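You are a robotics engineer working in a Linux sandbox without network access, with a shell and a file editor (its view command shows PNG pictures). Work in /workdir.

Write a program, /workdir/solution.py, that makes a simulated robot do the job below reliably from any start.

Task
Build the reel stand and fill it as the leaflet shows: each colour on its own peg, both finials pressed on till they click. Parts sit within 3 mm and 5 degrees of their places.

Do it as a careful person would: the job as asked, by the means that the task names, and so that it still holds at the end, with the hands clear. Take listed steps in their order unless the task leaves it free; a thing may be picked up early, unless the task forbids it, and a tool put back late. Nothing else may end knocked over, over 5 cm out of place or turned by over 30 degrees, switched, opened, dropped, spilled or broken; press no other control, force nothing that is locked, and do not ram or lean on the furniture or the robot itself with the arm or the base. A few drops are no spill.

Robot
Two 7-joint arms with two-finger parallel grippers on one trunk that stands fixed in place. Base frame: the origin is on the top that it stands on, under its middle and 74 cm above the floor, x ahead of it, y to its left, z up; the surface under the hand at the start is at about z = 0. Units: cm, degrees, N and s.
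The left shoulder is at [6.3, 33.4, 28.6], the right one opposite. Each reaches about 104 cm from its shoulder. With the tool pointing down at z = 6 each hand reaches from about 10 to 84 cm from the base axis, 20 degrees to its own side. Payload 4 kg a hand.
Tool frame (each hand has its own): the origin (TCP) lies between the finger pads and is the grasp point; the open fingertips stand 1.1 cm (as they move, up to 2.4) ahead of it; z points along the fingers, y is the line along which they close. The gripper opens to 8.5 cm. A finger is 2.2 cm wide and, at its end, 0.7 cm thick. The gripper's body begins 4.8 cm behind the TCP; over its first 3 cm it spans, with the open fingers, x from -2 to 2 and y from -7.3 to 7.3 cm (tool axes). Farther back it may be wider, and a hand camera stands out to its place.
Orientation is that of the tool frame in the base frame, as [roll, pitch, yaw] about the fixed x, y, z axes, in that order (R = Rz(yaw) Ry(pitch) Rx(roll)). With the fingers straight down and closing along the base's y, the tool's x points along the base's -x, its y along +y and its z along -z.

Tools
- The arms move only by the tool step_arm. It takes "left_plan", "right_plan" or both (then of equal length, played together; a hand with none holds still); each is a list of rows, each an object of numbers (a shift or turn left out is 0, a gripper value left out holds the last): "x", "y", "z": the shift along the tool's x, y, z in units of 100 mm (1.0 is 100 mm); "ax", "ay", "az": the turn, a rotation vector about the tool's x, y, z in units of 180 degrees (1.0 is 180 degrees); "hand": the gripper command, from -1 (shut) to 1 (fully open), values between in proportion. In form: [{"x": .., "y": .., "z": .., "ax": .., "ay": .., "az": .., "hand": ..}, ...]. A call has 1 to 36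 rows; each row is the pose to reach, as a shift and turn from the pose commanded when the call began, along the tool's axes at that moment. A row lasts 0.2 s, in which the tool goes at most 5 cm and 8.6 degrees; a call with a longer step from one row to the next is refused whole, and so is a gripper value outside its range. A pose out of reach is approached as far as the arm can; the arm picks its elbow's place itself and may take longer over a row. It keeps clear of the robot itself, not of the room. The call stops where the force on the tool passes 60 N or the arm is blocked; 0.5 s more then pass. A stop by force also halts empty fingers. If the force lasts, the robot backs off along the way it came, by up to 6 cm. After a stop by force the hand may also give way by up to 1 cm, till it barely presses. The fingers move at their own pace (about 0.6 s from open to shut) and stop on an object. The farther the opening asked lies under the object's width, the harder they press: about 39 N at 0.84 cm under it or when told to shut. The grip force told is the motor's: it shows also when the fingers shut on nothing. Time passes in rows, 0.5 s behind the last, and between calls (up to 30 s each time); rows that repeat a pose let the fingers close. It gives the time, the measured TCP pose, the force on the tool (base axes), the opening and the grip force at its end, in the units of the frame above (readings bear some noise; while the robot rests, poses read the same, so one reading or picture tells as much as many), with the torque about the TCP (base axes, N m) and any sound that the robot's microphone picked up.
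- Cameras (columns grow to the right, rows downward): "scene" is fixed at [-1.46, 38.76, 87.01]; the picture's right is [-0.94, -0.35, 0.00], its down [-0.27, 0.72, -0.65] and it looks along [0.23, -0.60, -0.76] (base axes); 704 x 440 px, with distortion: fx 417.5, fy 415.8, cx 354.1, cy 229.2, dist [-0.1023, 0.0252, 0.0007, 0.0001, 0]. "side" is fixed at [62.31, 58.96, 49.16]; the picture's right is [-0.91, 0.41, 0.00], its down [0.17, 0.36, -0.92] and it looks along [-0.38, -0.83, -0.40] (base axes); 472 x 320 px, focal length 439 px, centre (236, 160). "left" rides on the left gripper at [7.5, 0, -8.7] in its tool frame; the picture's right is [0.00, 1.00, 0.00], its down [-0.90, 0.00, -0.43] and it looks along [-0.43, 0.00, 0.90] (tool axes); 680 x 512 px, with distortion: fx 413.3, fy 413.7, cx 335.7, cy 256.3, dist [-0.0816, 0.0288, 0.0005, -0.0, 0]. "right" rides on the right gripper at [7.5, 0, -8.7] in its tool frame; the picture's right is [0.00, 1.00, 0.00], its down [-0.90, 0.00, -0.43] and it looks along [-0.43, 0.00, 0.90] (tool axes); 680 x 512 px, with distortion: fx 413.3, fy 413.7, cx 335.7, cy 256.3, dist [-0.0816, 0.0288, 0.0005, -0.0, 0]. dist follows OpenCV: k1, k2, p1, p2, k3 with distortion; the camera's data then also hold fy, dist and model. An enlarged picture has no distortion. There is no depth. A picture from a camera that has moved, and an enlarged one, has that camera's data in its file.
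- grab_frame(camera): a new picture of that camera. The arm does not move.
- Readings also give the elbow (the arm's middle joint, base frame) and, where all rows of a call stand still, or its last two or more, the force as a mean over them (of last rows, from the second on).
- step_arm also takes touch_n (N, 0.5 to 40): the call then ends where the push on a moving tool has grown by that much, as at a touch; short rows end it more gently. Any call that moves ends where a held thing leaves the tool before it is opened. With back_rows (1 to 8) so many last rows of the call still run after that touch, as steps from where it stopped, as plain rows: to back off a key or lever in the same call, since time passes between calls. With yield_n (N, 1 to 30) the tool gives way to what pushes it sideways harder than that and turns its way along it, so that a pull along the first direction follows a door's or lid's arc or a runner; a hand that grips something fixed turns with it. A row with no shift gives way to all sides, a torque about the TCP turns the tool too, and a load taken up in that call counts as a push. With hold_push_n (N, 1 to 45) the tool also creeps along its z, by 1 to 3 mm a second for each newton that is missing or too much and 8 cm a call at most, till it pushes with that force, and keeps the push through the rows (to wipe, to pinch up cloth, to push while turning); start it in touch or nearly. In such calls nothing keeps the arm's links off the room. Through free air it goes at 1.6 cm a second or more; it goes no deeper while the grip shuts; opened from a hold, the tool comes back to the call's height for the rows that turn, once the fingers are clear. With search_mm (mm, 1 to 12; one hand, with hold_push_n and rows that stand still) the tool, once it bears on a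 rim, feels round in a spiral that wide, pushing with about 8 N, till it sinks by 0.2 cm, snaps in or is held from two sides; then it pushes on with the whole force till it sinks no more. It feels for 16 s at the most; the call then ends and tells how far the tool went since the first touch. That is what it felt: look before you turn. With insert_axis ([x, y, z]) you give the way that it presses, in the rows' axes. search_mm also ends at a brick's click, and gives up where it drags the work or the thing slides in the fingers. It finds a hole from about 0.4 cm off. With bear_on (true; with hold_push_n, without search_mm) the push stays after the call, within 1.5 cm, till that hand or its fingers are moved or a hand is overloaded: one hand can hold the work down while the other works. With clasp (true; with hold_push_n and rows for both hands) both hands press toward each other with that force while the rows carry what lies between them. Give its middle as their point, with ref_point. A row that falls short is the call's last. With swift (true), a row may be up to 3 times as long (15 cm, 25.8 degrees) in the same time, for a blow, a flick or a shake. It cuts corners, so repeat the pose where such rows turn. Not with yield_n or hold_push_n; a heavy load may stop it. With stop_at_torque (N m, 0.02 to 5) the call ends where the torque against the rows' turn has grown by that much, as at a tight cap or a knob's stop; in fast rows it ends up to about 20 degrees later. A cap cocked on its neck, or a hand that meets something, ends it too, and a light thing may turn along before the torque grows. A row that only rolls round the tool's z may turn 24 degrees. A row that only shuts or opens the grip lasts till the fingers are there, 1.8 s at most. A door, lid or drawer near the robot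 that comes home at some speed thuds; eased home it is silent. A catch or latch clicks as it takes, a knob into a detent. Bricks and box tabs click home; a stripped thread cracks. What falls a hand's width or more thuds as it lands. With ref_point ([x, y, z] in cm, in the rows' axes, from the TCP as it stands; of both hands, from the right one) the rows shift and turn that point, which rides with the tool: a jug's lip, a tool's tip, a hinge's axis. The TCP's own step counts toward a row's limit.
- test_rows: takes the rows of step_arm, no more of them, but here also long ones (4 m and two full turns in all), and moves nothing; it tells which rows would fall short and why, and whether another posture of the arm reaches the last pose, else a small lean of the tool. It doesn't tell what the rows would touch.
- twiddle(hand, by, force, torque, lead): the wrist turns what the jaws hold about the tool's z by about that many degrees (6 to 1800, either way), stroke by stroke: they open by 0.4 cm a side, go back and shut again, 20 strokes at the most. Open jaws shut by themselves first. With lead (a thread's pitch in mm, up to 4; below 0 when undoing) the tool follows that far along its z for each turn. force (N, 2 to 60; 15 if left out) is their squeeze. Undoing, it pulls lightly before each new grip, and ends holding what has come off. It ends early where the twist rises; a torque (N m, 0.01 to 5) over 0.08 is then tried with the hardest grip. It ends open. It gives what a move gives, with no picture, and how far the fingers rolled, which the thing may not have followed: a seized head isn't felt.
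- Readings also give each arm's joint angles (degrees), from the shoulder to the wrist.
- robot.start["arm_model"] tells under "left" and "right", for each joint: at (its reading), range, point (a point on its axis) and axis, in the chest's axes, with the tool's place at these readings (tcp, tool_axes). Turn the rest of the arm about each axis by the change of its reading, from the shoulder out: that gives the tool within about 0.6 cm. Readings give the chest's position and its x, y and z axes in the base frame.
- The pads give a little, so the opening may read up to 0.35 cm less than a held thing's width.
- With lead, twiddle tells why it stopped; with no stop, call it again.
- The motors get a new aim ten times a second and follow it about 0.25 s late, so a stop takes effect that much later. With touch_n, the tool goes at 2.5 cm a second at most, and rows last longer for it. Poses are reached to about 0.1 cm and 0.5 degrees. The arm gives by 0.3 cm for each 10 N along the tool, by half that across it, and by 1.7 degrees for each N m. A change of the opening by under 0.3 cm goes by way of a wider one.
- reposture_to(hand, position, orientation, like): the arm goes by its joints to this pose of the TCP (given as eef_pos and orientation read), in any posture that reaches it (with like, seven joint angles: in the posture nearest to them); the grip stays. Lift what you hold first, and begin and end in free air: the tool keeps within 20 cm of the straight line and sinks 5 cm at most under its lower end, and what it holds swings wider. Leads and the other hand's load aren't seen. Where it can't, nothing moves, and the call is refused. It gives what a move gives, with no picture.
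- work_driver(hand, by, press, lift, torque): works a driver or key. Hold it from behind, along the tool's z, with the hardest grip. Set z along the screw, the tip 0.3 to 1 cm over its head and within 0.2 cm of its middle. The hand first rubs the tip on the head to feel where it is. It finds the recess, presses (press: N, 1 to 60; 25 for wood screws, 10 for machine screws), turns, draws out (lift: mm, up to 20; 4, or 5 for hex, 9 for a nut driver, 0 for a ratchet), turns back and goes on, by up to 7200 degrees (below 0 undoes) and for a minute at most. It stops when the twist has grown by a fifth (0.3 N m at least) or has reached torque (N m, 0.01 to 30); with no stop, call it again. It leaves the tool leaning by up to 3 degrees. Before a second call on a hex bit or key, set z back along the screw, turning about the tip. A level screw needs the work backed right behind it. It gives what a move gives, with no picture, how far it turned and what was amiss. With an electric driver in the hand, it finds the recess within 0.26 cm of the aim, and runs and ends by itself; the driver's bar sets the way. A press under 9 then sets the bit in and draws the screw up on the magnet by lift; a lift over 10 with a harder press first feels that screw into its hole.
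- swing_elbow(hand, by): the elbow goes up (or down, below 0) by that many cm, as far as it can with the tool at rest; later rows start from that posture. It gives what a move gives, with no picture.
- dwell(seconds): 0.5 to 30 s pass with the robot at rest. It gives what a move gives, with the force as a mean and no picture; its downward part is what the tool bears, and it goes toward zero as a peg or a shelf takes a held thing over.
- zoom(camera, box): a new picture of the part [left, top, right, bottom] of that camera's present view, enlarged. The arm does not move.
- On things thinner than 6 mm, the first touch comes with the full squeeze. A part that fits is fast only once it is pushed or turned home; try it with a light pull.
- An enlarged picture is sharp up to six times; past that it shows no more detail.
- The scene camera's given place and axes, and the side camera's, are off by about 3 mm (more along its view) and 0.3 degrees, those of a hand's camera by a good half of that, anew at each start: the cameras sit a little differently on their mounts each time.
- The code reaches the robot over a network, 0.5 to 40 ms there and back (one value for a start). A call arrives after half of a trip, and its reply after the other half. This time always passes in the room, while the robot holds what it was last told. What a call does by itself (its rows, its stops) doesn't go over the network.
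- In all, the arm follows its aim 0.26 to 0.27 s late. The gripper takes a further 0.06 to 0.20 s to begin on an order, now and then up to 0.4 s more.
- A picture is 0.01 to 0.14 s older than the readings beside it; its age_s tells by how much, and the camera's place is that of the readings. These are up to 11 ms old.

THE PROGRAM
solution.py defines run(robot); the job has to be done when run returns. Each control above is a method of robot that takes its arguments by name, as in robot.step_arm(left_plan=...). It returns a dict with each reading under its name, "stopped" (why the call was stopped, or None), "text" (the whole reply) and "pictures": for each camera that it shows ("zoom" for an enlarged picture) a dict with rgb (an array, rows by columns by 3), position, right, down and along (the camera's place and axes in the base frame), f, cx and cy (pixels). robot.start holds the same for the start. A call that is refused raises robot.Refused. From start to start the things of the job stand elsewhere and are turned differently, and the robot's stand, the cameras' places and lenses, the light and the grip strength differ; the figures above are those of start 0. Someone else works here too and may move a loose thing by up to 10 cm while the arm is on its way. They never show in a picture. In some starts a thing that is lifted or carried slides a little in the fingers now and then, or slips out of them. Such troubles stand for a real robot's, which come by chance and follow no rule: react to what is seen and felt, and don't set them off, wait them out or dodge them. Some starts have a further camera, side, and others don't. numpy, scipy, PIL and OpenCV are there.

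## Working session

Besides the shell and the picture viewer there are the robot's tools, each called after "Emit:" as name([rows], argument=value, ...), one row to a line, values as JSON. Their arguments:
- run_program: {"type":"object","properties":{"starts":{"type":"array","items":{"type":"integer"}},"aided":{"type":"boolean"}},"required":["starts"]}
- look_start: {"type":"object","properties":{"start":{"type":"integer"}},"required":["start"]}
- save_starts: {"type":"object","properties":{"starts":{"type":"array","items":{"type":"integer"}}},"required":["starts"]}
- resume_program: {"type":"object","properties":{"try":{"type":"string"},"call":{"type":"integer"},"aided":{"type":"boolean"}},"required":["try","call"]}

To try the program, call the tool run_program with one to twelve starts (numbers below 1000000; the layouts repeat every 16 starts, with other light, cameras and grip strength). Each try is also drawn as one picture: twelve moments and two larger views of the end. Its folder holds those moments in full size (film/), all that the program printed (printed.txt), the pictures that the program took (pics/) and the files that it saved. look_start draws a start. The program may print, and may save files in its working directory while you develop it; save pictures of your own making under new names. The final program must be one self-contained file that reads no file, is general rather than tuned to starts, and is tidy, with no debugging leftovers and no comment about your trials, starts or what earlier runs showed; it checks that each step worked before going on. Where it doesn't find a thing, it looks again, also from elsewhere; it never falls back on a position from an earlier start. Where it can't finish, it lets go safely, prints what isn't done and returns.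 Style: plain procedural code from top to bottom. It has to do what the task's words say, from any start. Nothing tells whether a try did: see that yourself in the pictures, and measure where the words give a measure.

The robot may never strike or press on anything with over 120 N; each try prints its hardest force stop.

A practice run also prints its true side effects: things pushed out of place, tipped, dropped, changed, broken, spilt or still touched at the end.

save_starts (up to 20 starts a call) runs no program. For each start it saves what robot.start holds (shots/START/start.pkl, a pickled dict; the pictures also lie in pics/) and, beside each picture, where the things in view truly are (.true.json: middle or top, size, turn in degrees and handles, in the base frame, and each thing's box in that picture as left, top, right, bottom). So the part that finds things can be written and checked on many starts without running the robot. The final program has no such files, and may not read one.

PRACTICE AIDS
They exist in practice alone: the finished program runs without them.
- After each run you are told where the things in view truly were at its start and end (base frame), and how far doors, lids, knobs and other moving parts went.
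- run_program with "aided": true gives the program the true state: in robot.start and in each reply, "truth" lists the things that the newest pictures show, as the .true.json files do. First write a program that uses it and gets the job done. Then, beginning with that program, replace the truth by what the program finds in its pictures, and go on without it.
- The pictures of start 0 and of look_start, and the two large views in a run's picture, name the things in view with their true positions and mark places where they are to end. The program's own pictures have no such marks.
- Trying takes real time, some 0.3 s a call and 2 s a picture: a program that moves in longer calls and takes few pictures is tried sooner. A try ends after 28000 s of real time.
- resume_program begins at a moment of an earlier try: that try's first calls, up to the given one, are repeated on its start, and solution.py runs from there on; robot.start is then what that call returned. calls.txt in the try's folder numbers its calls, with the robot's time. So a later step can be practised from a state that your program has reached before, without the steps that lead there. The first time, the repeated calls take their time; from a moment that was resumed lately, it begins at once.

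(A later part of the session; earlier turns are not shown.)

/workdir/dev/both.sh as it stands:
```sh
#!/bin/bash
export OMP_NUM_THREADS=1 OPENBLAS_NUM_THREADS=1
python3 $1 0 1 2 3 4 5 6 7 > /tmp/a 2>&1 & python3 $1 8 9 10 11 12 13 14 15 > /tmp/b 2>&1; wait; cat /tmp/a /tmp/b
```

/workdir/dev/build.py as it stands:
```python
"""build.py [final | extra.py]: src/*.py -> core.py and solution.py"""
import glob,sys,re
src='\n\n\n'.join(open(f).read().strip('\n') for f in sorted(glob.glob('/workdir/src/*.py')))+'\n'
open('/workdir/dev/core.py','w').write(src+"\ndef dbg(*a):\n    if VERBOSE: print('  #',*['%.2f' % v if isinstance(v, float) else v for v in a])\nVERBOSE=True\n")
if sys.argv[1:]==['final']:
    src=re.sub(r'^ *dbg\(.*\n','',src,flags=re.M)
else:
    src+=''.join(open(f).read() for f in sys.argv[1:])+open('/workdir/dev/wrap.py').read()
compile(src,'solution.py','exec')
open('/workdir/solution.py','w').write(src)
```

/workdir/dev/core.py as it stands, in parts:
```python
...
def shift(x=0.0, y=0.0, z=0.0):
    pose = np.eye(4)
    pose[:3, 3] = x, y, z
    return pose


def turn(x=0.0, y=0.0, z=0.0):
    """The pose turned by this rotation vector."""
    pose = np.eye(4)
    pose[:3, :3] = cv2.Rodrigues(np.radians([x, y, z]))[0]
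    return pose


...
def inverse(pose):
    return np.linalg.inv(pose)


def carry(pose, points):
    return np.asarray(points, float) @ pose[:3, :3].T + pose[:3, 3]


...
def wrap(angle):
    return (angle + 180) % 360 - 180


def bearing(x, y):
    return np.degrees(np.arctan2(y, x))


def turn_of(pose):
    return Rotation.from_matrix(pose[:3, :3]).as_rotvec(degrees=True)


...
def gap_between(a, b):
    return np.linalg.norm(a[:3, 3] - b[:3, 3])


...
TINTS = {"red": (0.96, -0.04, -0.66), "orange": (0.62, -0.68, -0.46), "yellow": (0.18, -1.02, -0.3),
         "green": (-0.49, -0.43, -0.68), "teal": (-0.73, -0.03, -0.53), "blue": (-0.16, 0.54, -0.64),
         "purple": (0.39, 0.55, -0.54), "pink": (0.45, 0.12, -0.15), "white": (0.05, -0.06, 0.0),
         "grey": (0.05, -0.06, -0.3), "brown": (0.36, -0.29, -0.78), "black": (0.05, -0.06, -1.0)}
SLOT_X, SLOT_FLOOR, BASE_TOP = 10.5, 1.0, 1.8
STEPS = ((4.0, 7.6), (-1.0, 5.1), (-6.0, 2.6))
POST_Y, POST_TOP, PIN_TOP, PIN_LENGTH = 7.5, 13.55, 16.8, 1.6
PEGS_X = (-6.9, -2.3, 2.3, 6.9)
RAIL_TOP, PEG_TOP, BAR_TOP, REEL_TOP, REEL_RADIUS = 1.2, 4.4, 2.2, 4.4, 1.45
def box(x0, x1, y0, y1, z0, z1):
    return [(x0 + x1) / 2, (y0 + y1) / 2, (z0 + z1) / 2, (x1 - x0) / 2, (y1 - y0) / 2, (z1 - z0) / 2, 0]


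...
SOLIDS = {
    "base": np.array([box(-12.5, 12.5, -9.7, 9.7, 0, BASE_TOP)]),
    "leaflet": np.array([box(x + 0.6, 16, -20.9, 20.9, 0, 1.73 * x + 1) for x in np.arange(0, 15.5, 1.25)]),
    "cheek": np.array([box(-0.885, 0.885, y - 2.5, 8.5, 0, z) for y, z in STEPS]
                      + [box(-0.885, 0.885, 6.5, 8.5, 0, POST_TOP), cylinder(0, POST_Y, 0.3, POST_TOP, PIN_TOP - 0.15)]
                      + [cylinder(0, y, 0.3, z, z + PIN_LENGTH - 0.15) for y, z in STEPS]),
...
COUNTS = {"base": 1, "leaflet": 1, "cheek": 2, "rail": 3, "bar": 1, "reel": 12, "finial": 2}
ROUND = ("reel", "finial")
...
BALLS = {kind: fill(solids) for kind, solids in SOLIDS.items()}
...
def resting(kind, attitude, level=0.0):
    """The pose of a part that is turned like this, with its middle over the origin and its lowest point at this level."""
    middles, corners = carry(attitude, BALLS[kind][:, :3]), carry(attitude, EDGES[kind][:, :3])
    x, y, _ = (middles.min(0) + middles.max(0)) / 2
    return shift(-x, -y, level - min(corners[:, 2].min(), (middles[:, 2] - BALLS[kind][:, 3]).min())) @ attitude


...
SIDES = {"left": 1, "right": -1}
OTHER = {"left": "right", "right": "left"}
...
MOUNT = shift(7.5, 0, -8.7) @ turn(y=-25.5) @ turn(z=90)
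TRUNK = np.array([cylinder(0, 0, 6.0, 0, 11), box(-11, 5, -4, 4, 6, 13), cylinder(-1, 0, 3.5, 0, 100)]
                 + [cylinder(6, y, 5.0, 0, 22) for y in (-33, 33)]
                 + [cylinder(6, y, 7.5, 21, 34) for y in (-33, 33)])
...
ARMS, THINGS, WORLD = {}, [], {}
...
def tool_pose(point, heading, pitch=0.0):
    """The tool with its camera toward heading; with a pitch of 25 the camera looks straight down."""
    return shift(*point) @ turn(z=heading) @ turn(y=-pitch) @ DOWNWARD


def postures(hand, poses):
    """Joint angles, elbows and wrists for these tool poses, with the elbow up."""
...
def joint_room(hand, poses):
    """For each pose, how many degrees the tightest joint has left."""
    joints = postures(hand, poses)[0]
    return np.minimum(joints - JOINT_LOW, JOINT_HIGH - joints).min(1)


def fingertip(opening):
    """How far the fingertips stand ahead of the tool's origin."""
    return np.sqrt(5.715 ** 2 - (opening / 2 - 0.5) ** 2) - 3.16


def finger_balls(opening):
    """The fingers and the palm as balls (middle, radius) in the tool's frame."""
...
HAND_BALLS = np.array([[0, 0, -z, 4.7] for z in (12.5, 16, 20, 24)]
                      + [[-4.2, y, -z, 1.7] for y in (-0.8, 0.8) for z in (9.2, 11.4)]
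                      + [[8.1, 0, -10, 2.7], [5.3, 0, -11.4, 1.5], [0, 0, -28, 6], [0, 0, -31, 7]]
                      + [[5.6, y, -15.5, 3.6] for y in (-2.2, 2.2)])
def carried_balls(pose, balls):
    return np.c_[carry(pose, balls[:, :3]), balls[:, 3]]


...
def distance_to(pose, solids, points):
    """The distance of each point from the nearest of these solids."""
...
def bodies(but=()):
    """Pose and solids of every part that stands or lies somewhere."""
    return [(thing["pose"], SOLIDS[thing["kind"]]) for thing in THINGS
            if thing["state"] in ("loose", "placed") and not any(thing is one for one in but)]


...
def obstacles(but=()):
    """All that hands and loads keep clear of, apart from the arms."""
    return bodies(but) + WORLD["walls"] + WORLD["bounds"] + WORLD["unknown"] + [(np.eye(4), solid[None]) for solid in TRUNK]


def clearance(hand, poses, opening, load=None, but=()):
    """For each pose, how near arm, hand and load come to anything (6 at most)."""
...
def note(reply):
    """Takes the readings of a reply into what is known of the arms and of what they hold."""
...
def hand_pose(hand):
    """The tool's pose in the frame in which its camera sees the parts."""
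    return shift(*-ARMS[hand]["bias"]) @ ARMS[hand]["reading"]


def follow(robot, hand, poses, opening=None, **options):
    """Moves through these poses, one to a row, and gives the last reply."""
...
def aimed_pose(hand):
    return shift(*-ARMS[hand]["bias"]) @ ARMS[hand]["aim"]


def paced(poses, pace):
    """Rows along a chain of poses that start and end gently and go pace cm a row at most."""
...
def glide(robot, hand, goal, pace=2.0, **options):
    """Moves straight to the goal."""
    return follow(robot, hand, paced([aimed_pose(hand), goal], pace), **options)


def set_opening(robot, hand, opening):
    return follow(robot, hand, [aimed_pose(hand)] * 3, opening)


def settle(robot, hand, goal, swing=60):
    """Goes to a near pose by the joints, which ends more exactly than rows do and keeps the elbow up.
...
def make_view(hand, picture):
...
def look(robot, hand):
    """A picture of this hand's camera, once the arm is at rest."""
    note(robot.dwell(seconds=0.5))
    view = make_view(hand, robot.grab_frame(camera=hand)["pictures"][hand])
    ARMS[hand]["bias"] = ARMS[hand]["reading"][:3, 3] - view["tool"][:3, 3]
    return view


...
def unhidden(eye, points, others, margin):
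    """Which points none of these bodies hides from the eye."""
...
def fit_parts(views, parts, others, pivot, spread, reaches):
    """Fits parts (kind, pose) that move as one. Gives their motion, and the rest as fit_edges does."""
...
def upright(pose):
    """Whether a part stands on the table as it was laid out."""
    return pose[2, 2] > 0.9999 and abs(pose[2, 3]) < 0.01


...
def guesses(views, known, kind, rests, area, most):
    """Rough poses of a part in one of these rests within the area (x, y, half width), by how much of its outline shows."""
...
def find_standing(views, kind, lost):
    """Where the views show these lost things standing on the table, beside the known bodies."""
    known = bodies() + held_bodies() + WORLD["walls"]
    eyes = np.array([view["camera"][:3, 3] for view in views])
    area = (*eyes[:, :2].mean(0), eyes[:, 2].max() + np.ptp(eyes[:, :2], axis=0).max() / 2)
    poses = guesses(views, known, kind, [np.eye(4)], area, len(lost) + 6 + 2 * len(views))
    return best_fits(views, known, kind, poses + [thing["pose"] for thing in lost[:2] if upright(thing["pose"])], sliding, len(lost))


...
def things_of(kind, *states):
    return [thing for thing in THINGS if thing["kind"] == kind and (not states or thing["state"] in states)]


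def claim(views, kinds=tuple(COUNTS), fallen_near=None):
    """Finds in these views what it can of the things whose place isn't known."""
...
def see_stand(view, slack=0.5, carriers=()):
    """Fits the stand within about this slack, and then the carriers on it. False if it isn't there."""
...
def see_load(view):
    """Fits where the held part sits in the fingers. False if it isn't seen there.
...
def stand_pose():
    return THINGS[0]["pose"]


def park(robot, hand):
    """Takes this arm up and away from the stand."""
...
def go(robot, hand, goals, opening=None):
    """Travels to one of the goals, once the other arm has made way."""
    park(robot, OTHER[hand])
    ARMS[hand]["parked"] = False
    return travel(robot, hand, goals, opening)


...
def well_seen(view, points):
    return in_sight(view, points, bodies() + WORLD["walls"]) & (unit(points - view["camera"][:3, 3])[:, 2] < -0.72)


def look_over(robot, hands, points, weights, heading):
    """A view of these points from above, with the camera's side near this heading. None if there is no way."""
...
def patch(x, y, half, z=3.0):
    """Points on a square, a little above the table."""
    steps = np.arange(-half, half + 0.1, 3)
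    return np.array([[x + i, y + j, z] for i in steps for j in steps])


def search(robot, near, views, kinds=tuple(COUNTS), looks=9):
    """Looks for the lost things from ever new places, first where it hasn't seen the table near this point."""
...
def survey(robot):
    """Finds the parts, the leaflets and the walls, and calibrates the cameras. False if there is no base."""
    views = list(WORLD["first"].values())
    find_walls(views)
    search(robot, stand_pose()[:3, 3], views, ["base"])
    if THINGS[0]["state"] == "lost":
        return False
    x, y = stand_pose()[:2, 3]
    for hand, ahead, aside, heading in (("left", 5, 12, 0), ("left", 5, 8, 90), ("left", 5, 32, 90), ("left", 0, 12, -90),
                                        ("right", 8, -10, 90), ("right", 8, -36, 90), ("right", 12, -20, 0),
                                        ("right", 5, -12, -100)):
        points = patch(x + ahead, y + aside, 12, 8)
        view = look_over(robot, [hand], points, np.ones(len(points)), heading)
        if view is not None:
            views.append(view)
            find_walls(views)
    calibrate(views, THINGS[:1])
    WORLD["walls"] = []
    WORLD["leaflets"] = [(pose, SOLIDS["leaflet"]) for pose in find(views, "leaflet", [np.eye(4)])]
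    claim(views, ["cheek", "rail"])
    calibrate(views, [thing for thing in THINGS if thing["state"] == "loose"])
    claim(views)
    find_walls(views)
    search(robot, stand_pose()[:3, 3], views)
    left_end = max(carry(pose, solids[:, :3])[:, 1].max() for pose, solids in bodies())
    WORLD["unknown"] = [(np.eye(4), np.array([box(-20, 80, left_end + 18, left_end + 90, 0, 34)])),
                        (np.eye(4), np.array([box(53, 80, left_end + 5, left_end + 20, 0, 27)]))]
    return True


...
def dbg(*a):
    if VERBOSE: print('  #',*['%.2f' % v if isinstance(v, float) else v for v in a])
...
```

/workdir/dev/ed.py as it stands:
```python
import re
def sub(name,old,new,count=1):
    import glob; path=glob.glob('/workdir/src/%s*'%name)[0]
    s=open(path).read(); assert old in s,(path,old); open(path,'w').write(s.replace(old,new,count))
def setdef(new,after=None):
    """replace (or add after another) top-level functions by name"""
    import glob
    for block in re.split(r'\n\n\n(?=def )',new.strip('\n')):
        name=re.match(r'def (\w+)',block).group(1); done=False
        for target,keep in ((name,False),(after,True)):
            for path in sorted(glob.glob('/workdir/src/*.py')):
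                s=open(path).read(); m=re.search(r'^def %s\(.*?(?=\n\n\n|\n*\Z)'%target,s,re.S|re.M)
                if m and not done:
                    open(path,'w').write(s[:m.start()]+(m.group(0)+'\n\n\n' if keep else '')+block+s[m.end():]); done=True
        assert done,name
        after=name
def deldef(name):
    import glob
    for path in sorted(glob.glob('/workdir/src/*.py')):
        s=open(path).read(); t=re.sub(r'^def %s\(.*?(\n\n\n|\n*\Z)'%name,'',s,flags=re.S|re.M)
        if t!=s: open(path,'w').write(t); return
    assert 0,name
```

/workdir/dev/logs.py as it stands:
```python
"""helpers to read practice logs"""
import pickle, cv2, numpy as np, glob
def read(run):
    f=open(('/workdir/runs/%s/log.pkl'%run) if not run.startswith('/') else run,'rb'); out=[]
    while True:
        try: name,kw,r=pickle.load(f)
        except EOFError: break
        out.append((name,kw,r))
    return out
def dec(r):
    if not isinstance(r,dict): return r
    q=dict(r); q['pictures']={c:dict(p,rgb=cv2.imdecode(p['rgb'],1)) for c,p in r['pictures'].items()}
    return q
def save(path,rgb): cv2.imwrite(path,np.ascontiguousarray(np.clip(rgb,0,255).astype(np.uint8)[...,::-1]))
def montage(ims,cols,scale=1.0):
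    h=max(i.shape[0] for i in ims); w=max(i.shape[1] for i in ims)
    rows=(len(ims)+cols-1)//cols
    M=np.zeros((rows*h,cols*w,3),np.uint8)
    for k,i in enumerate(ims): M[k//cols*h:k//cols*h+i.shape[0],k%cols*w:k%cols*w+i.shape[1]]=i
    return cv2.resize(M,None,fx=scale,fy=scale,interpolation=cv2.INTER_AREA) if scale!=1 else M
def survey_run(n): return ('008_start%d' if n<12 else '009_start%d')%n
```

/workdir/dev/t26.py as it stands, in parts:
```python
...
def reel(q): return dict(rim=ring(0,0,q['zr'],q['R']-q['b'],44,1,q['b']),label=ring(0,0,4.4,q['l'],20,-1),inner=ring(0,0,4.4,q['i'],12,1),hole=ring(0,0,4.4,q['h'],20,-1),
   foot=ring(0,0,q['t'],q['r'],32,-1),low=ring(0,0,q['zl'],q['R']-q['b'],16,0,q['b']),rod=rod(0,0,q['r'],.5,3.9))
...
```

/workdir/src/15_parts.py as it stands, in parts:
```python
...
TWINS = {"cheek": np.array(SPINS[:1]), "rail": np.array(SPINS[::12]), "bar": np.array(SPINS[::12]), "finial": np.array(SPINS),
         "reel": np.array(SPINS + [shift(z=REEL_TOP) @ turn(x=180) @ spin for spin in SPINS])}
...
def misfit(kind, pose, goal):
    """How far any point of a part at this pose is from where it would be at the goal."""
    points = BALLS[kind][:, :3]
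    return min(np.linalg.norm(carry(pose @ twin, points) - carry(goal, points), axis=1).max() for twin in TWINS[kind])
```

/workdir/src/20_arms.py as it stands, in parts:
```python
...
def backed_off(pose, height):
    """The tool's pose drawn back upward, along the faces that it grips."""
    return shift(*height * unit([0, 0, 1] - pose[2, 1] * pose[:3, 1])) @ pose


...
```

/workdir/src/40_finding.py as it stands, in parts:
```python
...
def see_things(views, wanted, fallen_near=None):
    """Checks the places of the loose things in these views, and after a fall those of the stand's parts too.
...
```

```bash
cd /workdir/dev && python3 - <<'EOF'
from ed import *
setdef('''def search(robot, things, near, views):
    """Looks for these lost things patch by patch, first where the views haven't shown the table near this point.

    Once the work has begun, a thing may have fallen and upset others: then all of a patch is checked from three sides.
    """
    table = patch(near[0], near[1], 72)
    table = table[(table[:, 0] > -6) & (table[:, 0] < 72)]
    for pose, solids in WORLD["walls"] + [(np.eye(4), TRUNK)] + bodies():
        table = table[distance_to(pose, solids, table) > 0.5]
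    begun, kinds = THINGS[0]["state"] == "placed", dict.fromkeys(thing["kind"] for thing in things)
    weights = np.exp(-np.linalg.norm(table[:, :2] - near[:2], axis=1) / 14)
    for view in views:
        weights[well_seen(view, table)] *= 0.05
    for count in range(6):
        close = np.linalg.norm(table[::7, None] - table, axis=2) < 16
        chosen, fresh = close[(close @ weights).argmax()], []
        for heading in (90, -30, -150):
            if all(thing["state"] != "lost" for thing in things):
                return
            view = look_over(robot, ARMS, table[chosen], heading + 40 * count, weights[chosen], fresh)
            if view is not None:
                fresh.append(view)
                views.append(view)
                for some in () if begun else ([view], views):
                    claim(some, kinds)
        if begun and fresh:
            see_stand(min(fresh, key=lambda view: gap_between(view["camera"], stand_pose())))
            see_things(fresh, THINGS[2:], np.average(table[chosen], 0, weights[chosen]))
        weights[chosen] *= 0.4
        for view in fresh:
            weights[well_seen(view, table)] *= 0.5
''')
sub('50','    look_for_base(robot, views)\n','    search(robot, THINGS[:1], stand_pose()[:3, 3], views)\n')
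sub('50','''    WORLD["walls"] = [(np.eye(4), np.array([box(30, 80, y + 45, y + 120, 0, 1)]))]
    claim(views, ["leaflet"])
    WORLD["walls"] = []
    claim(views, ["cheek", "rail"])
''','''    WORLD["walls"] = []
    claim(views, ["leaflet", "cheek", "rail"])
''')
sub('40','''    poses = guesses(views, known, kind, [np.eye(4)], area,''','''    if kind == "leaflet":  # Another kit's leaflet may stand farther off; the stand's own is behind its base.
        area = (*stand_pose()[:2, 3] + [22, 0], 26)
    poses = guesses(views, known, kind, [np.eye(4)], area,''')
EOF
cat > ../src/60_planning.py <<'EOF'
# ------------------------------------------------------------------------------------------ choosing grasps

HOVER = 9.0
# The ways in which a part can rest on the table. From each, one move can turn it into an earlier one.
RESTS = {kind: [resting(kind, attitude) for attitude in [np.eye(4)] + attitudes] for kind, attitudes in
         {"cheek": [turn(y=90), turn(y=-90)], "rail": [turn(x=90)], "bar": [turn(y=90), turn(x=90)],
          "reel": [turn(y=90)], "finial": [turn(y=83.6)]}.items()}
# Grips on a part in one of its rests: the rest's number, the pads' middle (x, y) from the part's origin, the height of
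# their lowest corner, how far they reach past their middle, the camera's sides, the width, and how much it is avoided.
ALONG, ACROSS = (0, 180), (-90, 90)
GRIPS = {
    "cheek": [(0, 0, -0.3, 2.0, 1.5, [-90], 1.8, 0), (0, 0, 0, 3.0, 1.0, [-90], 1.8, 0.1),
              (0, 0, 2.7, 5.2, 1.1, [-90], 1.8, 0.15), (0, 0, POST_Y, 10.8, 1.3, [-90], 1.8, 0.4),
              (0, 0, POST_Y, 10.8, 1.3, ALONG, 2.0, 0.6)]
    + [(rest, side * x, y, 0.15, 0.5, sides, width, cost) for rest, side in ((1, 1), (2, -1)) for x, y, sides, width, cost in
       ((9.8, POST_Y, ALONG, 2.0, 1.0), (11.8, POST_Y, ALONG, 2.0, 1.1), (2.55, -2.7, ACROSS, 5.1, 1.3))],
    "rail": [(0, x, 0, 0.2, 0.5, [0], 3.6, cost) for x, cost in ((3, 0), (0, 0.2), (-3, 0.5), (8, 1.0), (-8, 1.2))]
    + [(0, x, 0, 1.5, 1.1, [90], 5.15, 0.8 + abs(x) / 15) for x in (0, 4.6, -4.6)]
    + [(1, x, -2.9, 0.3, 1.0, ACROSS, 5.15, 0.8 + abs(x) / 15) for x in (0, 4.6, -4.6)]
    + [(1, x, -0.6, 2.0, 0.8, ALONG, 1.2, 1.1 + abs(x) / 15) for x in (0, 4.6, -4.6, 9, -9)],
    "bar": [(0, 4.6, 0, 0.4, 0.9, [0], 1.8, 0), (0, 7, 0, 0.4, 0.9, [0], 1.8, 0.4), (0, 4.6, 0, 1.2, 0.5, [0], 1.8, 0.5)]
    + [(0, x, 0, 0.3, 0.6, [0], 1.8, 0.9 + abs(x) / 30) for x in (0, -5, 9.5, -9.5)]
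    + [(1, x, -1.1, 0.15, 0.5, ALONG, 2.2, 1.0 + abs(x) / 30) for x in (0, 5, -5, 9.5, -9.5)],
    "reel": [(0, 0, 0, 2.0, 1.2, [0], 2.9, 0), (0, 0, 0, 2.8, 0.8, [0], 2.9, 0.2), (1, 2.2, 0, 0.25, 1.0, [0], 2.9, 0.5),
             (1, 3.2, 0, 0.5, 0.7, ALONG, 2.9, 0.6), (1, 2.2, 0, 0.8, 0.7, [90], 4.4, 0.9)],
    "finial": [(0, 0, 0, 0.5, 1.2, [0], 2.16, 0), (0, 0, 0, 1.3, 0.5, [0], 2.16, 0.6), (1, 1.8, 0, 0.05, 0.5, ALONG, 2.16, 0.8)],
}
PITCHES = (0, 12, -12, 24, -24, 36, -36, 48, -48, 60, -60)
BEST_HOLD = 1.7


def grasps_of(kind):
    """The tool's poses in a part's frame, each with its cost and its width, the cheapest first."""
    found = []
    for number, x, y, low, reach, sides, width, cost in GRIPS[kind]:
        hand, rest = np.vstack([finger_balls(width + 1), HAND_BALLS]), RESTS[kind][number]
        for heading, pitch in ((heading, pitch) for heading in sides for pitch in PITCHES):
            height = low + reach * np.cos(np.radians(pitch)) + 1.1 * abs(np.sin(np.radians(pitch)))
            pads = tool_pose((x + rest[0, 3], y + rest[1, 3], height), heading, pitch)
            pose = inverse(rest) @ pads @ shift(z=reach - fingertip(width))
            if (distance_to(np.eye(4), SOLIDS[kind], carry(pose, hand[:, :3])) - hand[:, 3]).min() > 0.3:
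                found.append((cost + abs(pitch) / 120 + (pitch < 0) * 0.05, width, pose))
    return sorted(found, key=lambda grasp: grasp[0])


GRASPS = {kind: grasps_of(kind) for kind in GRIPS}


def gaps_above(hand, poses, opening, thing, place):
    """For each pose on the part at this place, the hand's least clearance there and on its way up."""
    chain = np.array([backed_off(pose, height) for pose in poses for height in (0, 1.2, 2.5, 4.5, 6.5, HOVER)])
    gaps = clearance(hand, chain, opening, but=[thing, OTHER[hand]])
    if thing["kind"] not in ROUND:
        balls = np.vstack([finger_balls(opening + 0.5), HAND_BALLS])
        points = balls[:, :3] @ chain[:, :3, :3].swapaxes(1, 2) + chain[:, None, :3, 3]
        gaps[(distance_to(place, SOLIDS[thing["kind"]], points) - balls[:, 3]).min(1) < 0.05] = -1
    return gaps.reshape(len(poses), -1).min(1)


def best_hold(hand, place, grasp, opening, thing):
    """The merit and the twin of the best way to hold a part at this place; the merit is negative if there is none."""
    twins = TWINS[thing["kind"]]
    poses = place @ twins @ grasp
    able = (poses[:, 2, 2] < -0.45) & (np.abs(poses[:, 2, 1]) < 0.72)
    able[able] = joint_room(hand, poses[able]) > 0
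    if not able.any():
        return -1, None
    twins, poses = twins[able], poses[able]
    hovers = np.array([backed_off(pose, HOVER) for pose in poses])
    rooms, gaps = np.minimum(joint_room(hand, poses), joint_room(hand, hovers)), gaps_above(hand, poses, opening, thing, place)
    shown = unhidden(poses[0, :3, 3], (hovers @ MOUNT)[:, :3, 3], bodies([thing]) + [(np.eye(4), TRUNK)], 0.5)
    merits = (2 * np.minimum(gaps, 0.5) + 0.02 * np.minimum(gaps, 3) + 0.3 * shown + 0.05 * np.minimum(rooms, 6)
              + 0.001 * rooms - np.abs(postures(hand, poses)[0][:, 6]) / 3000) * (1 - np.abs(poses[:, 2, 1]) / 2)
    merits[(gaps < 0.05) | (rooms < 0)] = -1
    return merits.max(), twins[merits.argmax()]


def plan_move(thing, start, goal, holds):
    """The best hand and grasp to take a part from one place to another, or None. Holds already rated are kept in holds."""
    best = {"merit": -np.inf}
    for number, (cost, width, grasp) in enumerate(GRASPS[thing["kind"]]):
        for hand in ARMS:
            merit, twins = 2 * BEST_HOLD - 2 * cost - 0.5 * ARMS[hand]["parked"], []
            for place, opening in ((start, width + 0.7), (goal, width + 0.5)):
                if merit > best["merit"] and (hand, number) not in thing["failed"]:
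                    key = (place.tobytes(), hand, number, opening)
                    if key not in holds:
                        holds[key] = best_hold(hand, place, grasp, opening, thing)
                    merit += holds[key][0] - BEST_HOLD if holds[key][0] > 0 else -np.inf
                    twins.append(holds[key][1])
            if len(twins) == 2 and merit > best["merit"]:
                best = {"hand": hand, "width": width, "grasp": grasp, "take_twin": twins[0], "give_twin": twins[1],
                        "merit": merit, "key": (hand, number)}
    return best if "hand" in best else None


def free_spots(thing, rest, near, count):
    """So many poses for a part in this rest on free places of the table, the more the nearer to this point."""
    balls = BALLS[thing["kind"]]
    spots = patch(near[0], near[1], 45, 0)
    spots = spots[(spots[:, 0] > 12) & (spots[:, 0] < 62) & (spots[:, 1] < WORLD["left_end"])]
    turns = [turn(z=yaw) @ rest for yaw in ([0] if thing["kind"] in ROUND and upright(rest) else range(0, 360, 45))]
    poses = np.array([shift(*spot) @ one for spot in spots[np.argsort(np.linalg.norm(spots[:, :2] - near[:2], axis=1))]
                      for one in turns])
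    points = balls[:, :3] @ poses[:, :3, :3].swapaxes(1, 2) + poses[:, None, :3, 3]
    for pose, solids in obstacles([thing]) + [(shift(y=WORLD["left_end"] + 8), np.array([box(-99, 99, 0, 99, -9, 99)]))]:
        free = (distance_to(pose, solids, points) - balls[:, 3]).min(1) > 3
        poses, points = poses[free], points[free]
    return poses[np.unique((np.linspace(0, 1, count, False) ** 2 * len(poses)).astype(int))[:len(poses)]]


def plan_stopover(thing, goal):
    """A spot on the table that brings a part a move nearer to its goal, and the plan to put it there."""
    start, rests, holds = thing["pose"], RESTS[thing["kind"]], {}
    best_merit, best = -np.inf, (None, None)
    for number, rest in enumerate(rests[:1] if upright(start) else rests):
        for rank, spot in enumerate(free_spots(thing, rest, start[:3, 3], 50)):
            plan = plan_move(thing, start, spot, holds)
            merit = -np.inf if plan is None else plan["merit"] - rank / 60 - number
            if merit + 2 * BEST_HOLD <= best_merit:
                continue
            nexts = [shift(*spot[:2, 3]) @ turn(z=yaw) @ earlier for earlier in rests[:number] for yaw in (0, 90, 180, 270)]
            onward = next(filter(None, (plan_move(thing, spot, place, holds) for place in nexts or [goal])), {"merit": -9})
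            if merit + onward["merit"] > best_merit:
                best_merit, best = merit + onward["merit"], (spot, plan)
        if best_merit > (-5 if number else -np.inf):
            break
    return best


def widest_opening(hand, pose, width, thing):
    for extra in (2.4, 1.6, 1.0, 0.7):
        if gaps_above(hand, [pose], width + extra, thing, thing["pose"])[0] > extra / 4:
            break
    return width + extra
EOF
cat > ../src/70_handling.py <<'EOF'
# ------------------------------------------------------------------------------------------ taking and placing

# How far over its seat each part first meets what it goes onto, and how far off it a part may seem that is home.
ENTRIES = {"cheek": BASE_TOP - SLOT_FLOOR, "rail": PIN_LENGTH, "reel": PEG_TOP - RAIL_TOP, "bar": PIN_TOP - POST_TOP,
           "finial": PIN_TOP - POST_TOP - BAR_TOP}
LEEWAYS = {"cheek": 0.42, "rail": 0.4, "reel": 0.8, "bar": 0.4, "finial": 0.6}
# A cheek goes into its slot heel first: its height over the rim, its shift along the slot, and its tilt.
CHEEK_ENTRY = ((0.45, -0.25, -2), (-0.1, -0.25, -2), (-0.1, 0.1, -2), (-0.35, 0.06, 0))


def rise(robot, hand, height, pace=2.0, **options):
    return glide(robot, hand, shift(z=height) @ aimed_pose(hand), pace, **options)


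def take(robot, thing, plan):
    """Looks at a part from close by, grips it and lifts it. False if the plan has to be made anew."""
    hand, width, arm = plan["hand"], plan["width"], ARMS[plan["hand"]]
    grasp = plan["take_twin"] @ plan["grasp"]
    planned = thing["pose"] @ grasp
    clear_of_top = carry(thing["pose"], BALLS[thing["kind"]][:, :3])[:, 2].max() + 5 - planned[2, 3]
    if not go(robot, hand, [backed_off(planned, height) for height in (max(HOVER, clear_of_top), HOVER)], width + 2.4):
        thing["failed"].append(plan["key"])
        return False
    see_things([look(robot, hand)], [thing])
    pose = thing["pose"] @ grasp
    if (thing["state"] != "loose" or np.abs(carry(pose, HAND_BALLS[:, :3]) - carry(planned, HAND_BALLS[:, :3])).max() > 1
            or gaps_above(hand, [pose], width + 0.7, thing, thing["pose"])[0] < 0):
        return False
    above = backed_off(pose, gap_between(aimed_pose(hand), planned))
    follow(robot, hand, paced([aimed_pose(hand), above], 0.5) + [above], widest_opening(hand, pose, width, thing))
    if not glide(robot, hand, backed_off(pose, 0.3), 1.0, touch_n=5)["stopped"]:
        settle(robot, hand, pose)
        set_opening(robot, hand, 0)
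        if -0.6 < arm["opening"] - width < 0.2:
            back = inverse(hand_pose(hand))
            thing.update(state="held", clicked=False, in_hand=back @ thing["pose"] @ plan["take_twin"],
                         footing=back @ shift(*thing["pose"][:3, 3]))
            arm["holds"] = thing
            rise(robot, hand, 5)
            return True
        set_opening(robot, hand, max(arm["opening"], width) + 0.8)
    thing["failed"].append(plan["key"])
    glide(robot, hand, above)
    see_things([look(robot, hand)], [thing])
    return False


def release(robot, hand, width, state):
    """Lets the held part go where it stands, and lifts the hand off it."""
    arm = ARMS[hand]
    thing, arm["holds"] = arm["holds"], None
    thing.update(state=state, pose=hand_pose(hand) @ thing["in_hand"])
    set_opening(robot, hand, min(widest_opening(hand, hand_pose(hand), width, thing), width + 1.6))
    glide(robot, hand, backed_off(aimed_pose(hand), HOVER))


def set_down(robot, plan, spot):
    """Puts the held part on a free spot of the table. False if there is no way there."""
    hand, thing = plan["hand"], ARMS[plan["hand"]]["holds"]
    place = spot @ plan["give_twin"]
    if not go(robot, hand, [shift(z=5) @ place @ inverse(thing["in_hand"])]):
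        return False
    see_load(look(robot, hand))
    settle(robot, hand, shift(z=4) @ place @ inverse(thing["in_hand"]))
    if not rise(robot, hand, -3.4, 1.0, touch_n=3)["stopped"]:
        rise(robot, hand, -1.4, 0.2, touch_n=3)
    release(robot, hand, plan["width"], "loose")
    thing.update(pose=spot, failed=[])
    see_things([look(robot, hand)], [thing])
    return True


def put_away(robot, plan):
    """Puts the held part on the nearest free spot, or else on whatever is under it."""
    hand, thing = plan["hand"], ARMS[plan["hand"]]["holds"]
    for rest in RESTS[thing["kind"]]:
        for spot in free_spots(thing, rest, hand_pose(hand)[:3, 3], 60):
            merit, twin = best_hold(hand, spot, inverse(thing["in_hand"]), plan["width"] + 1.6, thing)
            if merit > 0.8 and set_down(robot, dict(plan, give_twin=twin), spot):
                return
    rise(robot, hand, -hand_pose(hand)[2, 3], 0.5, touch_n=3)
    release(robot, hand, plan["width"], "lost")


def seat_pose(step):
    """Where a step's part belongs, by where the parts that carry it were last seen."""
    places = [under["thing"]["pose"] @ inverse(under["seat"]) @ step["seat"] for under in step["on"]]
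    left, right = carry(places[0], [-SLOT_X, 0, 0]), carry(places[-1], [SLOT_X, 0, 0])
    return shift(*(left + right) / 2) @ turn(z=bearing(*(right - left)[:2]))


def over_seat(step, plan, height, lean=np.eye(4)):
    """The tool's pose that holds the part this high over its seat, and off it by the lean."""
    return (shift(z=height) @ seat_pose(step) @ lean @ plan["give_twin"]
            @ inverse(ARMS[plan["hand"]]["holds"]["in_hand"]))


def heights_left(step, plan):
    """How far the held part stands over its seat, where that is least and where it is most."""
    points = BALLS[step["kind"]][:, :3]
    held = hand_pose(plan["hand"]) @ ARMS[plan["hand"]]["holds"]["in_hand"]
    heights = (carry(held, points) - carry(seat_pose(step) @ plan["give_twin"], points))[:, 2]
    return heights.min(), heights.max()


def feel_for_hole(robot, hand):
    """Bears lightly straight down and feels around till the held part sinks."""
    pose = aimed_pose(hand)
    follow(robot, hand, [pose] * 8, hold_push_n=8, search_mm=3, insert_axis=(-pose[2, :3]).tolist())
    ARMS[hand]["aim"] = ARMS[hand]["reading"]


def lower_home(robot, step, plan, attempt):
    """Lowers the held part from just over its seat, harder where it sticks. True if it goes home."""
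    hand, kind, entry = plan["hand"], step["kind"], ENTRIES[step["kind"]]
    thing, may_feel = ARMS[hand]["holds"], kind in ROUND or attempt > 1
    for height, along, tilt in CHEEK_ENTRY if kind == "cheek" else ((0.15, 0, 0), (-0.2, 0, 0)):
        lean = shift(y=along + 0.12 * (attempt % 3) * (along > 0)) @ turn(x=tilt)
        settle(robot, hand, over_seat(step, plan, entry + height, lean))
    for force in (7, 14, 22, 30) if kind == "finial" else (4, 8, 14):
        rise(robot, hand, -heights_left(step, plan)[0] - 0.3 - force / 33, 0.25, touch_n=force)
        seen, (least, most) = see_load(look(robot, hand)), heights_left(step, plan)
        dbg("left", least, most, thing["clicked"])
        if thing["clicked"] if kind == "finial" else seen and most < 0.4:
            return True
        on_rim = least > entry - 0.45
        if not seen or most - least > 0.45 or on_rim and not may_feel:
            return False
        if on_rim:
            feel_for_hole(robot, hand)
            may_feel = False
    return most < 0.2


def insert(robot, step, plan):
    """Carries the held part over its seat and lowers it home. False if that fails."""
    hand, entry = plan["hand"], ENTRIES[step["kind"]]
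    hover, carriers = entry + 3 if step["kind"] in ROUND else HOVER, [under["thing"] for under in step["on"]]
    for attempt in range(6):
        if not go(robot, hand, [over_seat(step, plan, hover)]):
            return False
        view = look(robot, hand)
        if not see_load(view):
            return False
        if not see_stand(view, 0.5, carriers):
            view = look_over(robot, [hand], patch(*stand_pose()[:2, 3], 15), 130 * attempt)
            if view is not None:
                see_stand(view)
        elif gap_between(hand_pose(hand), over_seat(step, plan, hover)) < 0.8:
            glide(robot, hand, over_seat(step, plan, entry + 1.2), 1.5)
            settle(robot, hand, over_seat(step, plan, entry + 0.7))
            view = look(robot, hand)
            if (see_load(view) and see_stand(view, 0.06, carriers)
                    and gap_between(hand_pose(hand), over_seat(step, plan, entry + 0.7)) < 0.8
                    and lower_home(robot, step, plan, attempt)):
                return True
            rise(robot, hand, hover - heights_left(step, plan)[0], 1.0)
    return False


def seated(views, step):
    """Whether the views show the step's part home on its seat."""
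    thing, kind, pose = step["thing"], step["kind"], seat_pose(step)
    spread = (0.04, 0.04, 0.5, 2 * (kind == "cheek"), 2 * (kind in ("rail", "bar")), 0)
    motion, doubt, share, count = fit_parts(views, [(kind, pose)], bodies([thing]), pose, spread, (0.5, 0.25, 0.1))
    points = carry(pose, BALLS[kind][:, :3])
    proud = (carry(motion, points) - points)[:, 2].max()
    dbg("seated", step["name"], (motion @ pose - pose)[:3, 3], turn_of(motion), float(proud), doubt[2:5], float(share), count)
    return share > 0.45 and proud < LEEWAYS[kind]
EOF
cat > ../src/80_begin.py <<'EOF'
# ------------------------------------------------------------------------------------------ the job


def begin(reply):
    """Sets up what is known before the first move."""
    THINGS[:] = [{"kind": kind, "state": "lost", "pose": shift(30), "tint": None, "failed": [], "searches": 0,
                  "clicked": False} for kind, count in COUNTS.items() for _ in range(count)]
    for hand in SIDES:
        ARMS[hand] = {"bias": np.zeros(3), "offset": np.zeros(3), "mount": np.eye(4), "holds": None, "parked": False}
    note(reply)
    for arm in ARMS.values():
        arm["aim"] = arm["reading"]
    WORLD.update(walls=[], bounds=[], unknown=[(np.eye(4), np.array([box(15, 80, -150, 150, -50, 29)]))],
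                 first={hand: make_view(hand, reply["pictures"][hand]) for hand in SIDES})


def leaflet_steps():
    """The leaflet's steps in their order, each with its seat in the stand's frame and the steps that it rests on."""
    def step(name, kind, seat, on):
        return {"name": name, "kind": kind, "seat": seat, "on": on, "thing": None, "moves": 0}

    base = dict(step("base", "base", np.eye(4), []), thing=THINGS[0])
    cheeks = [step(f"{side} cheek", "cheek", shift(-sign * SLOT_X, 0, SLOT_FLOOR), [base]) for side, sign in SIDES.items()]
    rails = [step(f"{row} rail", "rail", shift(0, y, SLOT_FLOOR + z), cheeks)
             for row, (y, z) in zip(("top", "middle", "bottom"), STEPS)]
    reels = [step(f"{colour} reel", "reel", rails[i // 4]["seat"] @ shift(PEGS_X[i % 4], 0, RAIL_TOP), [rails[i // 4]])
             for i, colour in enumerate(TINTS)]
    bar = step("top bar", "bar", shift(0, POST_Y, SLOT_FLOOR + POST_TOP), cheeks)
    finials = [step(f"{side} finial", "finial", cheek["seat"] @ shift(0, POST_Y, POST_TOP + BAR_TOP), [cheek])
               for side, cheek in zip(SIDES, cheeks)]
    return cheeks + rails[::-1] + reels + [bar] + finials


def candidates(step):
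    """The loose parts that can serve for a step; those that have fallen go before the others."""
    things = things_of(step["kind"], "loose")
    if step["kind"] == "reel":
        reels = [reel for reel in things_of("reel") if reel["tint"] is not None]
        costs = np.array([[((reel["tint"] - tint) ** 2).sum() for reel in reels] for tint in TINTS.values()])
        things = [reels[j] for i, j in zip(*linear_sum_assignment(costs))
                  if step["name"].startswith(list(TINTS)[i]) and reels[j]["state"] == "loose"]
    return [thing for thing in things if not upright(thing["pose"])] or things


def choose(step, goal):
    """The part that is best taken to this goal, and the plan for it (None if it needs a new grip on the way)."""
    plans = [(thing, plan_move(thing, thing["pose"], goal, {}) if upright(thing["pose"]) else None)
             for thing in candidates(step)]
    return max(plans, key=lambda pair: -99 if pair[1] is None else pair[1]["merit"], default=(None, None))


def choose_front(steps):
    """The base is the same both ways round: its front is the side toward the robot, unless that cramps the arms."""
    options = []
    for pose in (stand_pose(), stand_pose() @ turn(z=180)):
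        before = [dict(thing) for thing in THINGS]
        merit = 2 * pose[0, 1]
        for step in steps:
            thing, plan = choose(step, pose @ step["seat"])
            merit += -3 if plan is None else plan["merit"]
            if thing is not None:
                thing.update(state="placed", pose=pose @ step["seat"])
        for thing, saved in zip(THINGS, before):
            thing.update(saved)
        options.append((merit, pose))
    THINGS[0].update(state="placed", pose=max(options, key=lambda option: option[0])[1])


def neighbours(thing):
    """The loose parts that lie close to this one, the closest first."""
    balls = carried_balls(thing["pose"], BALLS[thing["kind"]])
    gaps = [((distance_to(other["pose"], SOLIDS[other["kind"]], balls[:, :3]) - balls[:, 3]).min(), other)
            for other in THINGS[2:] if other["state"] == "loose" and other is not thing]
    return [other for gap, other in sorted(gaps, key=lambda pair: pair[0]) if gap < 2.8]


def rearrange(robot, thing, goal):
    """Puts a part where it can be gripped better, or else moves away one that hems it in. False if neither can be done."""
    for one in [thing] + neighbours(thing):
        spot, plan = plan_stopover(one, goal if one is thing else one["pose"])
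        if plan is not None:
            dbg("STEP", "shift", one["kind"], plan["hand"], plan["key"], one["pose"][:3, 3], one["pose"][2, :3], spot[:3, 3], spot[2, :3])
            if take(robot, one, plan) and not set_down(robot, plan, spot):
                put_away(robot, plan)
            return True
    return False


def advance(robot, step):
    """Makes the next move toward having a step's part on its seat. False if there is none to make."""
    for thing in THINGS[2:]:
        if thing["state"] == "lost" and thing["searches"] < (1 if candidates(step) else 2):
            thing["searches"] += 1
            search(robot, [thing], thing["pose"][:3, 3] + 2 * (thing["searches"] - 1), [])
            return True
    seat, kind = seat_pose(step), step["kind"]
    for thing in candidates(step):
        if misfit(kind, thing["pose"], seat) < LEEWAYS[kind] and (thing["clicked"] or kind != "finial"):
            dbg("home", step["name"], float(misfit(kind, thing["pose"], seat)))
            step["thing"] = thing
            thing.update(state="placed", pose=seat)
            return True
    thing, plan = choose(step, seat)
    if plan is None:
        return thing is not None and rearrange(robot, thing, seat)
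    dbg("STEP", step["name"], plan["hand"], plan["key"], thing["pose"][:2, 3], None)
    if not take(robot, thing, plan):
        return True
    if not insert(robot, step, plan):
        put_away(robot, plan)
        thing["failed"].append(plan["key"])
        return True
    release(robot, plan["hand"], plan["width"], "placed")
    step["thing"], thing["pose"] = thing, seat_pose(step)
    view = look(robot, plan["hand"])
    if not (see_stand(view) and seated([view], step)):
        thing["state"] = "lost"
    return True


def check_all(robot, steps):
    """Looks at the finished stand from two sides. Parts that aren't seen on their seats count as lost."""
    views = []
    for heading in (60, -120):
        view = look_over(robot, ARMS, patch(*stand_pose()[:2, 3], 9, 15), heading, None, views)
        if view is not None and see_stand(view):
            views.append(view)
    for step in [step for step in steps if views and not seated(views, step)]:
        step["thing"]["state"] = "lost"


def undone(steps):
    """The steps whose parts aren't on their seats, or no longer are."""
    for step in steps:
        if step["thing"] is not None and step["thing"]["state"] != "placed":
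            step["thing"] = None
    return [step for step in steps if step["thing"] is None]


def build(robot, steps):
    """Works on the first step that isn't done, till there is none or it gets no further."""
    while undone(steps):
        step = undone(steps)[0]
        step["moves"] += 1
        try:
            if step["moves"] > 25 or not advance(robot, step):
                return
        except Slipped as slip:
            hand = slip.args[0]
            print(f"A part slipped out of the {hand} hand at the step: {step['name']}.")
            set_opening(robot, hand, 2.0)
            glide(robot, hand, backed_off(aimed_pose(hand), 12), 1.5)


def run(robot):
    begin(robot.start)
    steps = leaflet_steps()
    if survey(robot):
        choose_front(steps)
        build(robot, steps)
    if not undone(steps):
        check_all(robot, steps)
        build(robot, steps)
    for hand in ARMS:
        park(robot, hand)
    left = ", ".join(step["name"] for step in undone(steps))
    print(f"Not done: {left}." if left else "The reel stand is built and filled.")
EOF
python3 build.py && time python3 -c "
from core import *
print({k:len(v) for k,v in GRASPS.items()})
for k in RESTS: print(k,[r[:3,3].round(2) for r in RESTS[k]])"; python3 -m pyflakes core.py 2>&1 | head
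```

```text
{'cheek': 138, 'rail': 205, 'bar': 103, 'reel': 66, 'finial': 44}
cheek [array([0., 0., 0.]), array([-8.62,  0.  ,  0.88]), array([8.62, 0.  , 0.88])]
rail [array([0., 0., 0.]), array([0.  , 2.29, 1.8 ])]
bar [array([0., 0., 0.]), array([-1.1,  0. , 12. ]), array([0. , 1.1, 0.9])]
reel [array([0., 0., 0.]), array([-2.2 ,  0.  ,  1.43])]
finial [array([0., 0., 0.]), array([-1.34,  0.  ,  0.89])]
python3.13: No module named pyflakes
real	0m0.663s
user	0m0.788s
sys	0m0.066s
```

```bash
cd /workdir/dev && python3 - <<'EOF'
from ed import *
sub('60','[(1, x, -1.1, 0.15','[(2, x, -1.1, 0.15')
sub('70','"bar": 0.4, "finial": 0.6}','"bar": 0.4, "finial": 1.0}')
setdef('''def rearrange(robot, thing, goal):
    """Puts a part where it can be gripped better, or else moves away one that hems it in. False if neither can be done."""
    for one in [thing] + neighbours(thing):
        spot, plan = plan_stopover(one, goal if one is thing else one["pose"])
        if plan is not None:
            dbg("STEP", "shift", one["kind"], plan["hand"], plan["key"], one["pose"][:3, 3], one["pose"][2, :3], spot[:3, 3], spot[2, :3])
            if take(robot, one, plan) and not set_down(robot, plan, spot):
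                put_away(robot, plan)
            return True
    tried, thing["failed"] = thing["failed"], []
    return bool(tried)


def check_all(robot):
    """Looks at the finished stand from three sides for parts that have left their seats since they were put there."""
    views = []
    for heading in (90, -30, -150):
        view = look_over(robot, ARMS, patch(*stand_pose()[:2, 3], 9, 15), heading, None, views)
        if view is not None and see_stand(view):
            views.append(view)
    if len(views) > 1:
        see_things(views, [], stand_pose()[:3, 3])
''')
sub('80','check_all(robot, steps)','check_all(robot)')
sub('80','''    step["thing"], thing["pose"] = thing, seat_pose(step)
''','''    step["thing"] = thing
    thing.update(pose=seat_pose(step), clicked=True)
''')
EOF
cat > t9.py <<'EOF'
from sv import *
import sys
core.VERBOSE=False
def desc(plan,th,goal):
    if plan is None: return 'NONE'
    h=plan['hand']; a=th['pose']@plan['take_twin']@plan['grasp']; b=goal@plan['give_twin']@plan['grasp']
    ga,gb=gaps_above(h,[a],plan['width']+0.7,th,th['pose'])[0],gaps_above(h,[b],plan['width']+0.5,th,goal)[0]
    pa,pb=[round(np.degrees(np.arcsin(p[2,0]))) for p in (a,b)]
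    s=h[0].upper()+('%+d'%pa if pa else '')+('>%+d'%pb if pb!=pa else '')
    if GRASPS[th['kind']][plan['key'][1]][0]>0.75: s+='w%.1f'%plan['width']
    if th['kind']=='cheek': s+='@%.0f'%carry(plan['grasp'],[0,0,1.2])[1]
    if min(ga,gb)<0.3: s+='(%.2f,%.2f)'%(ga,gb)
    return s
def setup(n):
    views,truth=found(n)
    for t in THINGS: t['searches']=0
    left_end = WORLD["left_end"] = max(carry(pose, solids[:, :3])[:, 1].max() for pose, solids in bodies())
    WORLD["unknown"] = [(np.eye(4), np.array([box(-20, 80, left_end + 18, left_end + 90, 0, 34)])),
                        (np.eye(4), np.array([box(53, 80, left_end + 5, left_end + 20, 0, 27)]))]
if __name__=='__main__':
  for n in map(int,sys.argv[1:]):
    setup(n); t=time.time(); out=[]; steps=leaflet_steps(); choose_front(steps); S=stand_pose(); t1=time.time()-t
    for st in steps:
        goal=S@st['seat']; s=''
        for k in range(3):
            th,plan=choose(st,goal)
            if plan is not None: break
            spot,p=plan_stopover(th,goal); s+='via'+desc(p,th,spot)+','
            if p is None: break
            th['pose']=spot
        out.append(s+desc(plan,th,goal)); th.update(pose=goal,state='placed')
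        if plan: ARMS[plan['hand']]['parked']=False; ARMS[OTHER[plan['hand']]]['parked']=True
    print(n,S[:2,3].round(),'%4d'%wrap(bearing(*S[:2,0])+90),' '.join(out[:2]),'|',*out[2:5],'|',*out[5:17],'|',*out[17:],'%.0f/%.0fs'%(t1,time.time()-t),flush=True)
EOF
python3 build.py; ./both.sh t9.py
```

```text
0 [ 27. -26.]   77 R@8 R@0 | R-12 R-12 R | R+12 R R R R-24 R+24 R+12 R-36 R-48 R-36 R+12 R | R R R 4/7s
1 [ 26. -28.]   96 R-24w2.0@8 R@0 | R-12 R-12 R | R-36 R-12 R R R-36 R-24 R+12 R R-36 R-24 R+12 R | R R-12 R 4/6s
2 [31.  6.]    8 L@-0 L@-0 | L-12 L-12 R | R-12 R-12 R-36 R R R+12 R R-24 R R R+24 R-12 | R R R-24 3/5s
3 [30. -3.]    0 L@-0 L@8 | L-12 L-12 Lw5.2 | L+12 L+24 R R+12 R R L-24 L L+24 L L+12 R | R+12 R+12 R-36 5/8s
4 [ 25. -34.] -168 R-12@3 R-24@7 | R R-24 L+24(0.39,0.23) | R-12 R-24 R-24 R-36 R+12 R-12 R+12 R-12 R R+12 R-12 R+12 | R-24 R R-12 7/9s
5 [29.  4.]   -4 L@-0 L@-0 | L-12 L-12 L+12w5.2 | L L+12 L+12 L L+12 L L-24 L L+24 L L L+24 | L L R 2/4s
6 [ 27. -31.] -178 R-12@7 R-12@7 | R R-24 L+12 | R-12 R-24 R-12 R-12 R+12 R+12 R+12 R R R R R | R-24 R R-12 5/6s
7 [ 26. -34.]  170 R-24@3 R-12@3 | R R-24 L-12 | R-12 R-24 R+12 R-12 R-24 R+12 R-12 R+12 R R+12 R+12 R | R-24 R-12 R-12 5/8s
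8 [25.  8.]  -77 R@-0 R@-0 | R R L | L-12 L L+24 L L-12 L-12 L+24 L+12 L L+24 R R-24 | R R R-24 3/5s
9 [29.  1.]  -92 L@-0 L@-0 | L-12 L-12 L-12 | L+24 L+24 L L L L L L L L-12 L+12 L+24 | L L L+12 3/4s
10 [35. 17.]    4 R@-0 R@-0 | L L-12 Lw5.2 | L+12 L+24 L L L+12 L L L-24 L-36 L+12 L L | L L L 4/7s
11 [26. -1.]    3 L-12@3 L@-0 | L-12 L-12 L+12 | L-24 L L+24 L+24 L R-36 R+12 R-24 R R R+12 R-24 | R R+12 R-36 3/6s
12 [25. 11.]    4 R@0 R@-0 | R+12 L-12 L-12 | L L+36 L L L L L+12 L L-12 L+12 L+12 R+12 | R R L 4/6s
13 [21.  6.]   83 L@-0 L@-0 | L-12 L-12 L-12 | L L-12 L L-24 R R-24 R R R+12 R-24 R R-24 | R R R 3/4s
14 [23.  7.]  -73 L@-0 R@-0 | R R L-12 | L+12 L L-12 L L+36 L L+24 L+24 L R R R | R R L 2/4s
15 [24. 15.] -101 R@-0 R@-0 | R L L | L+12 L+12 L L L L L+12 R R-12 R-12 R+12 R | R R R+12 3/4s
```

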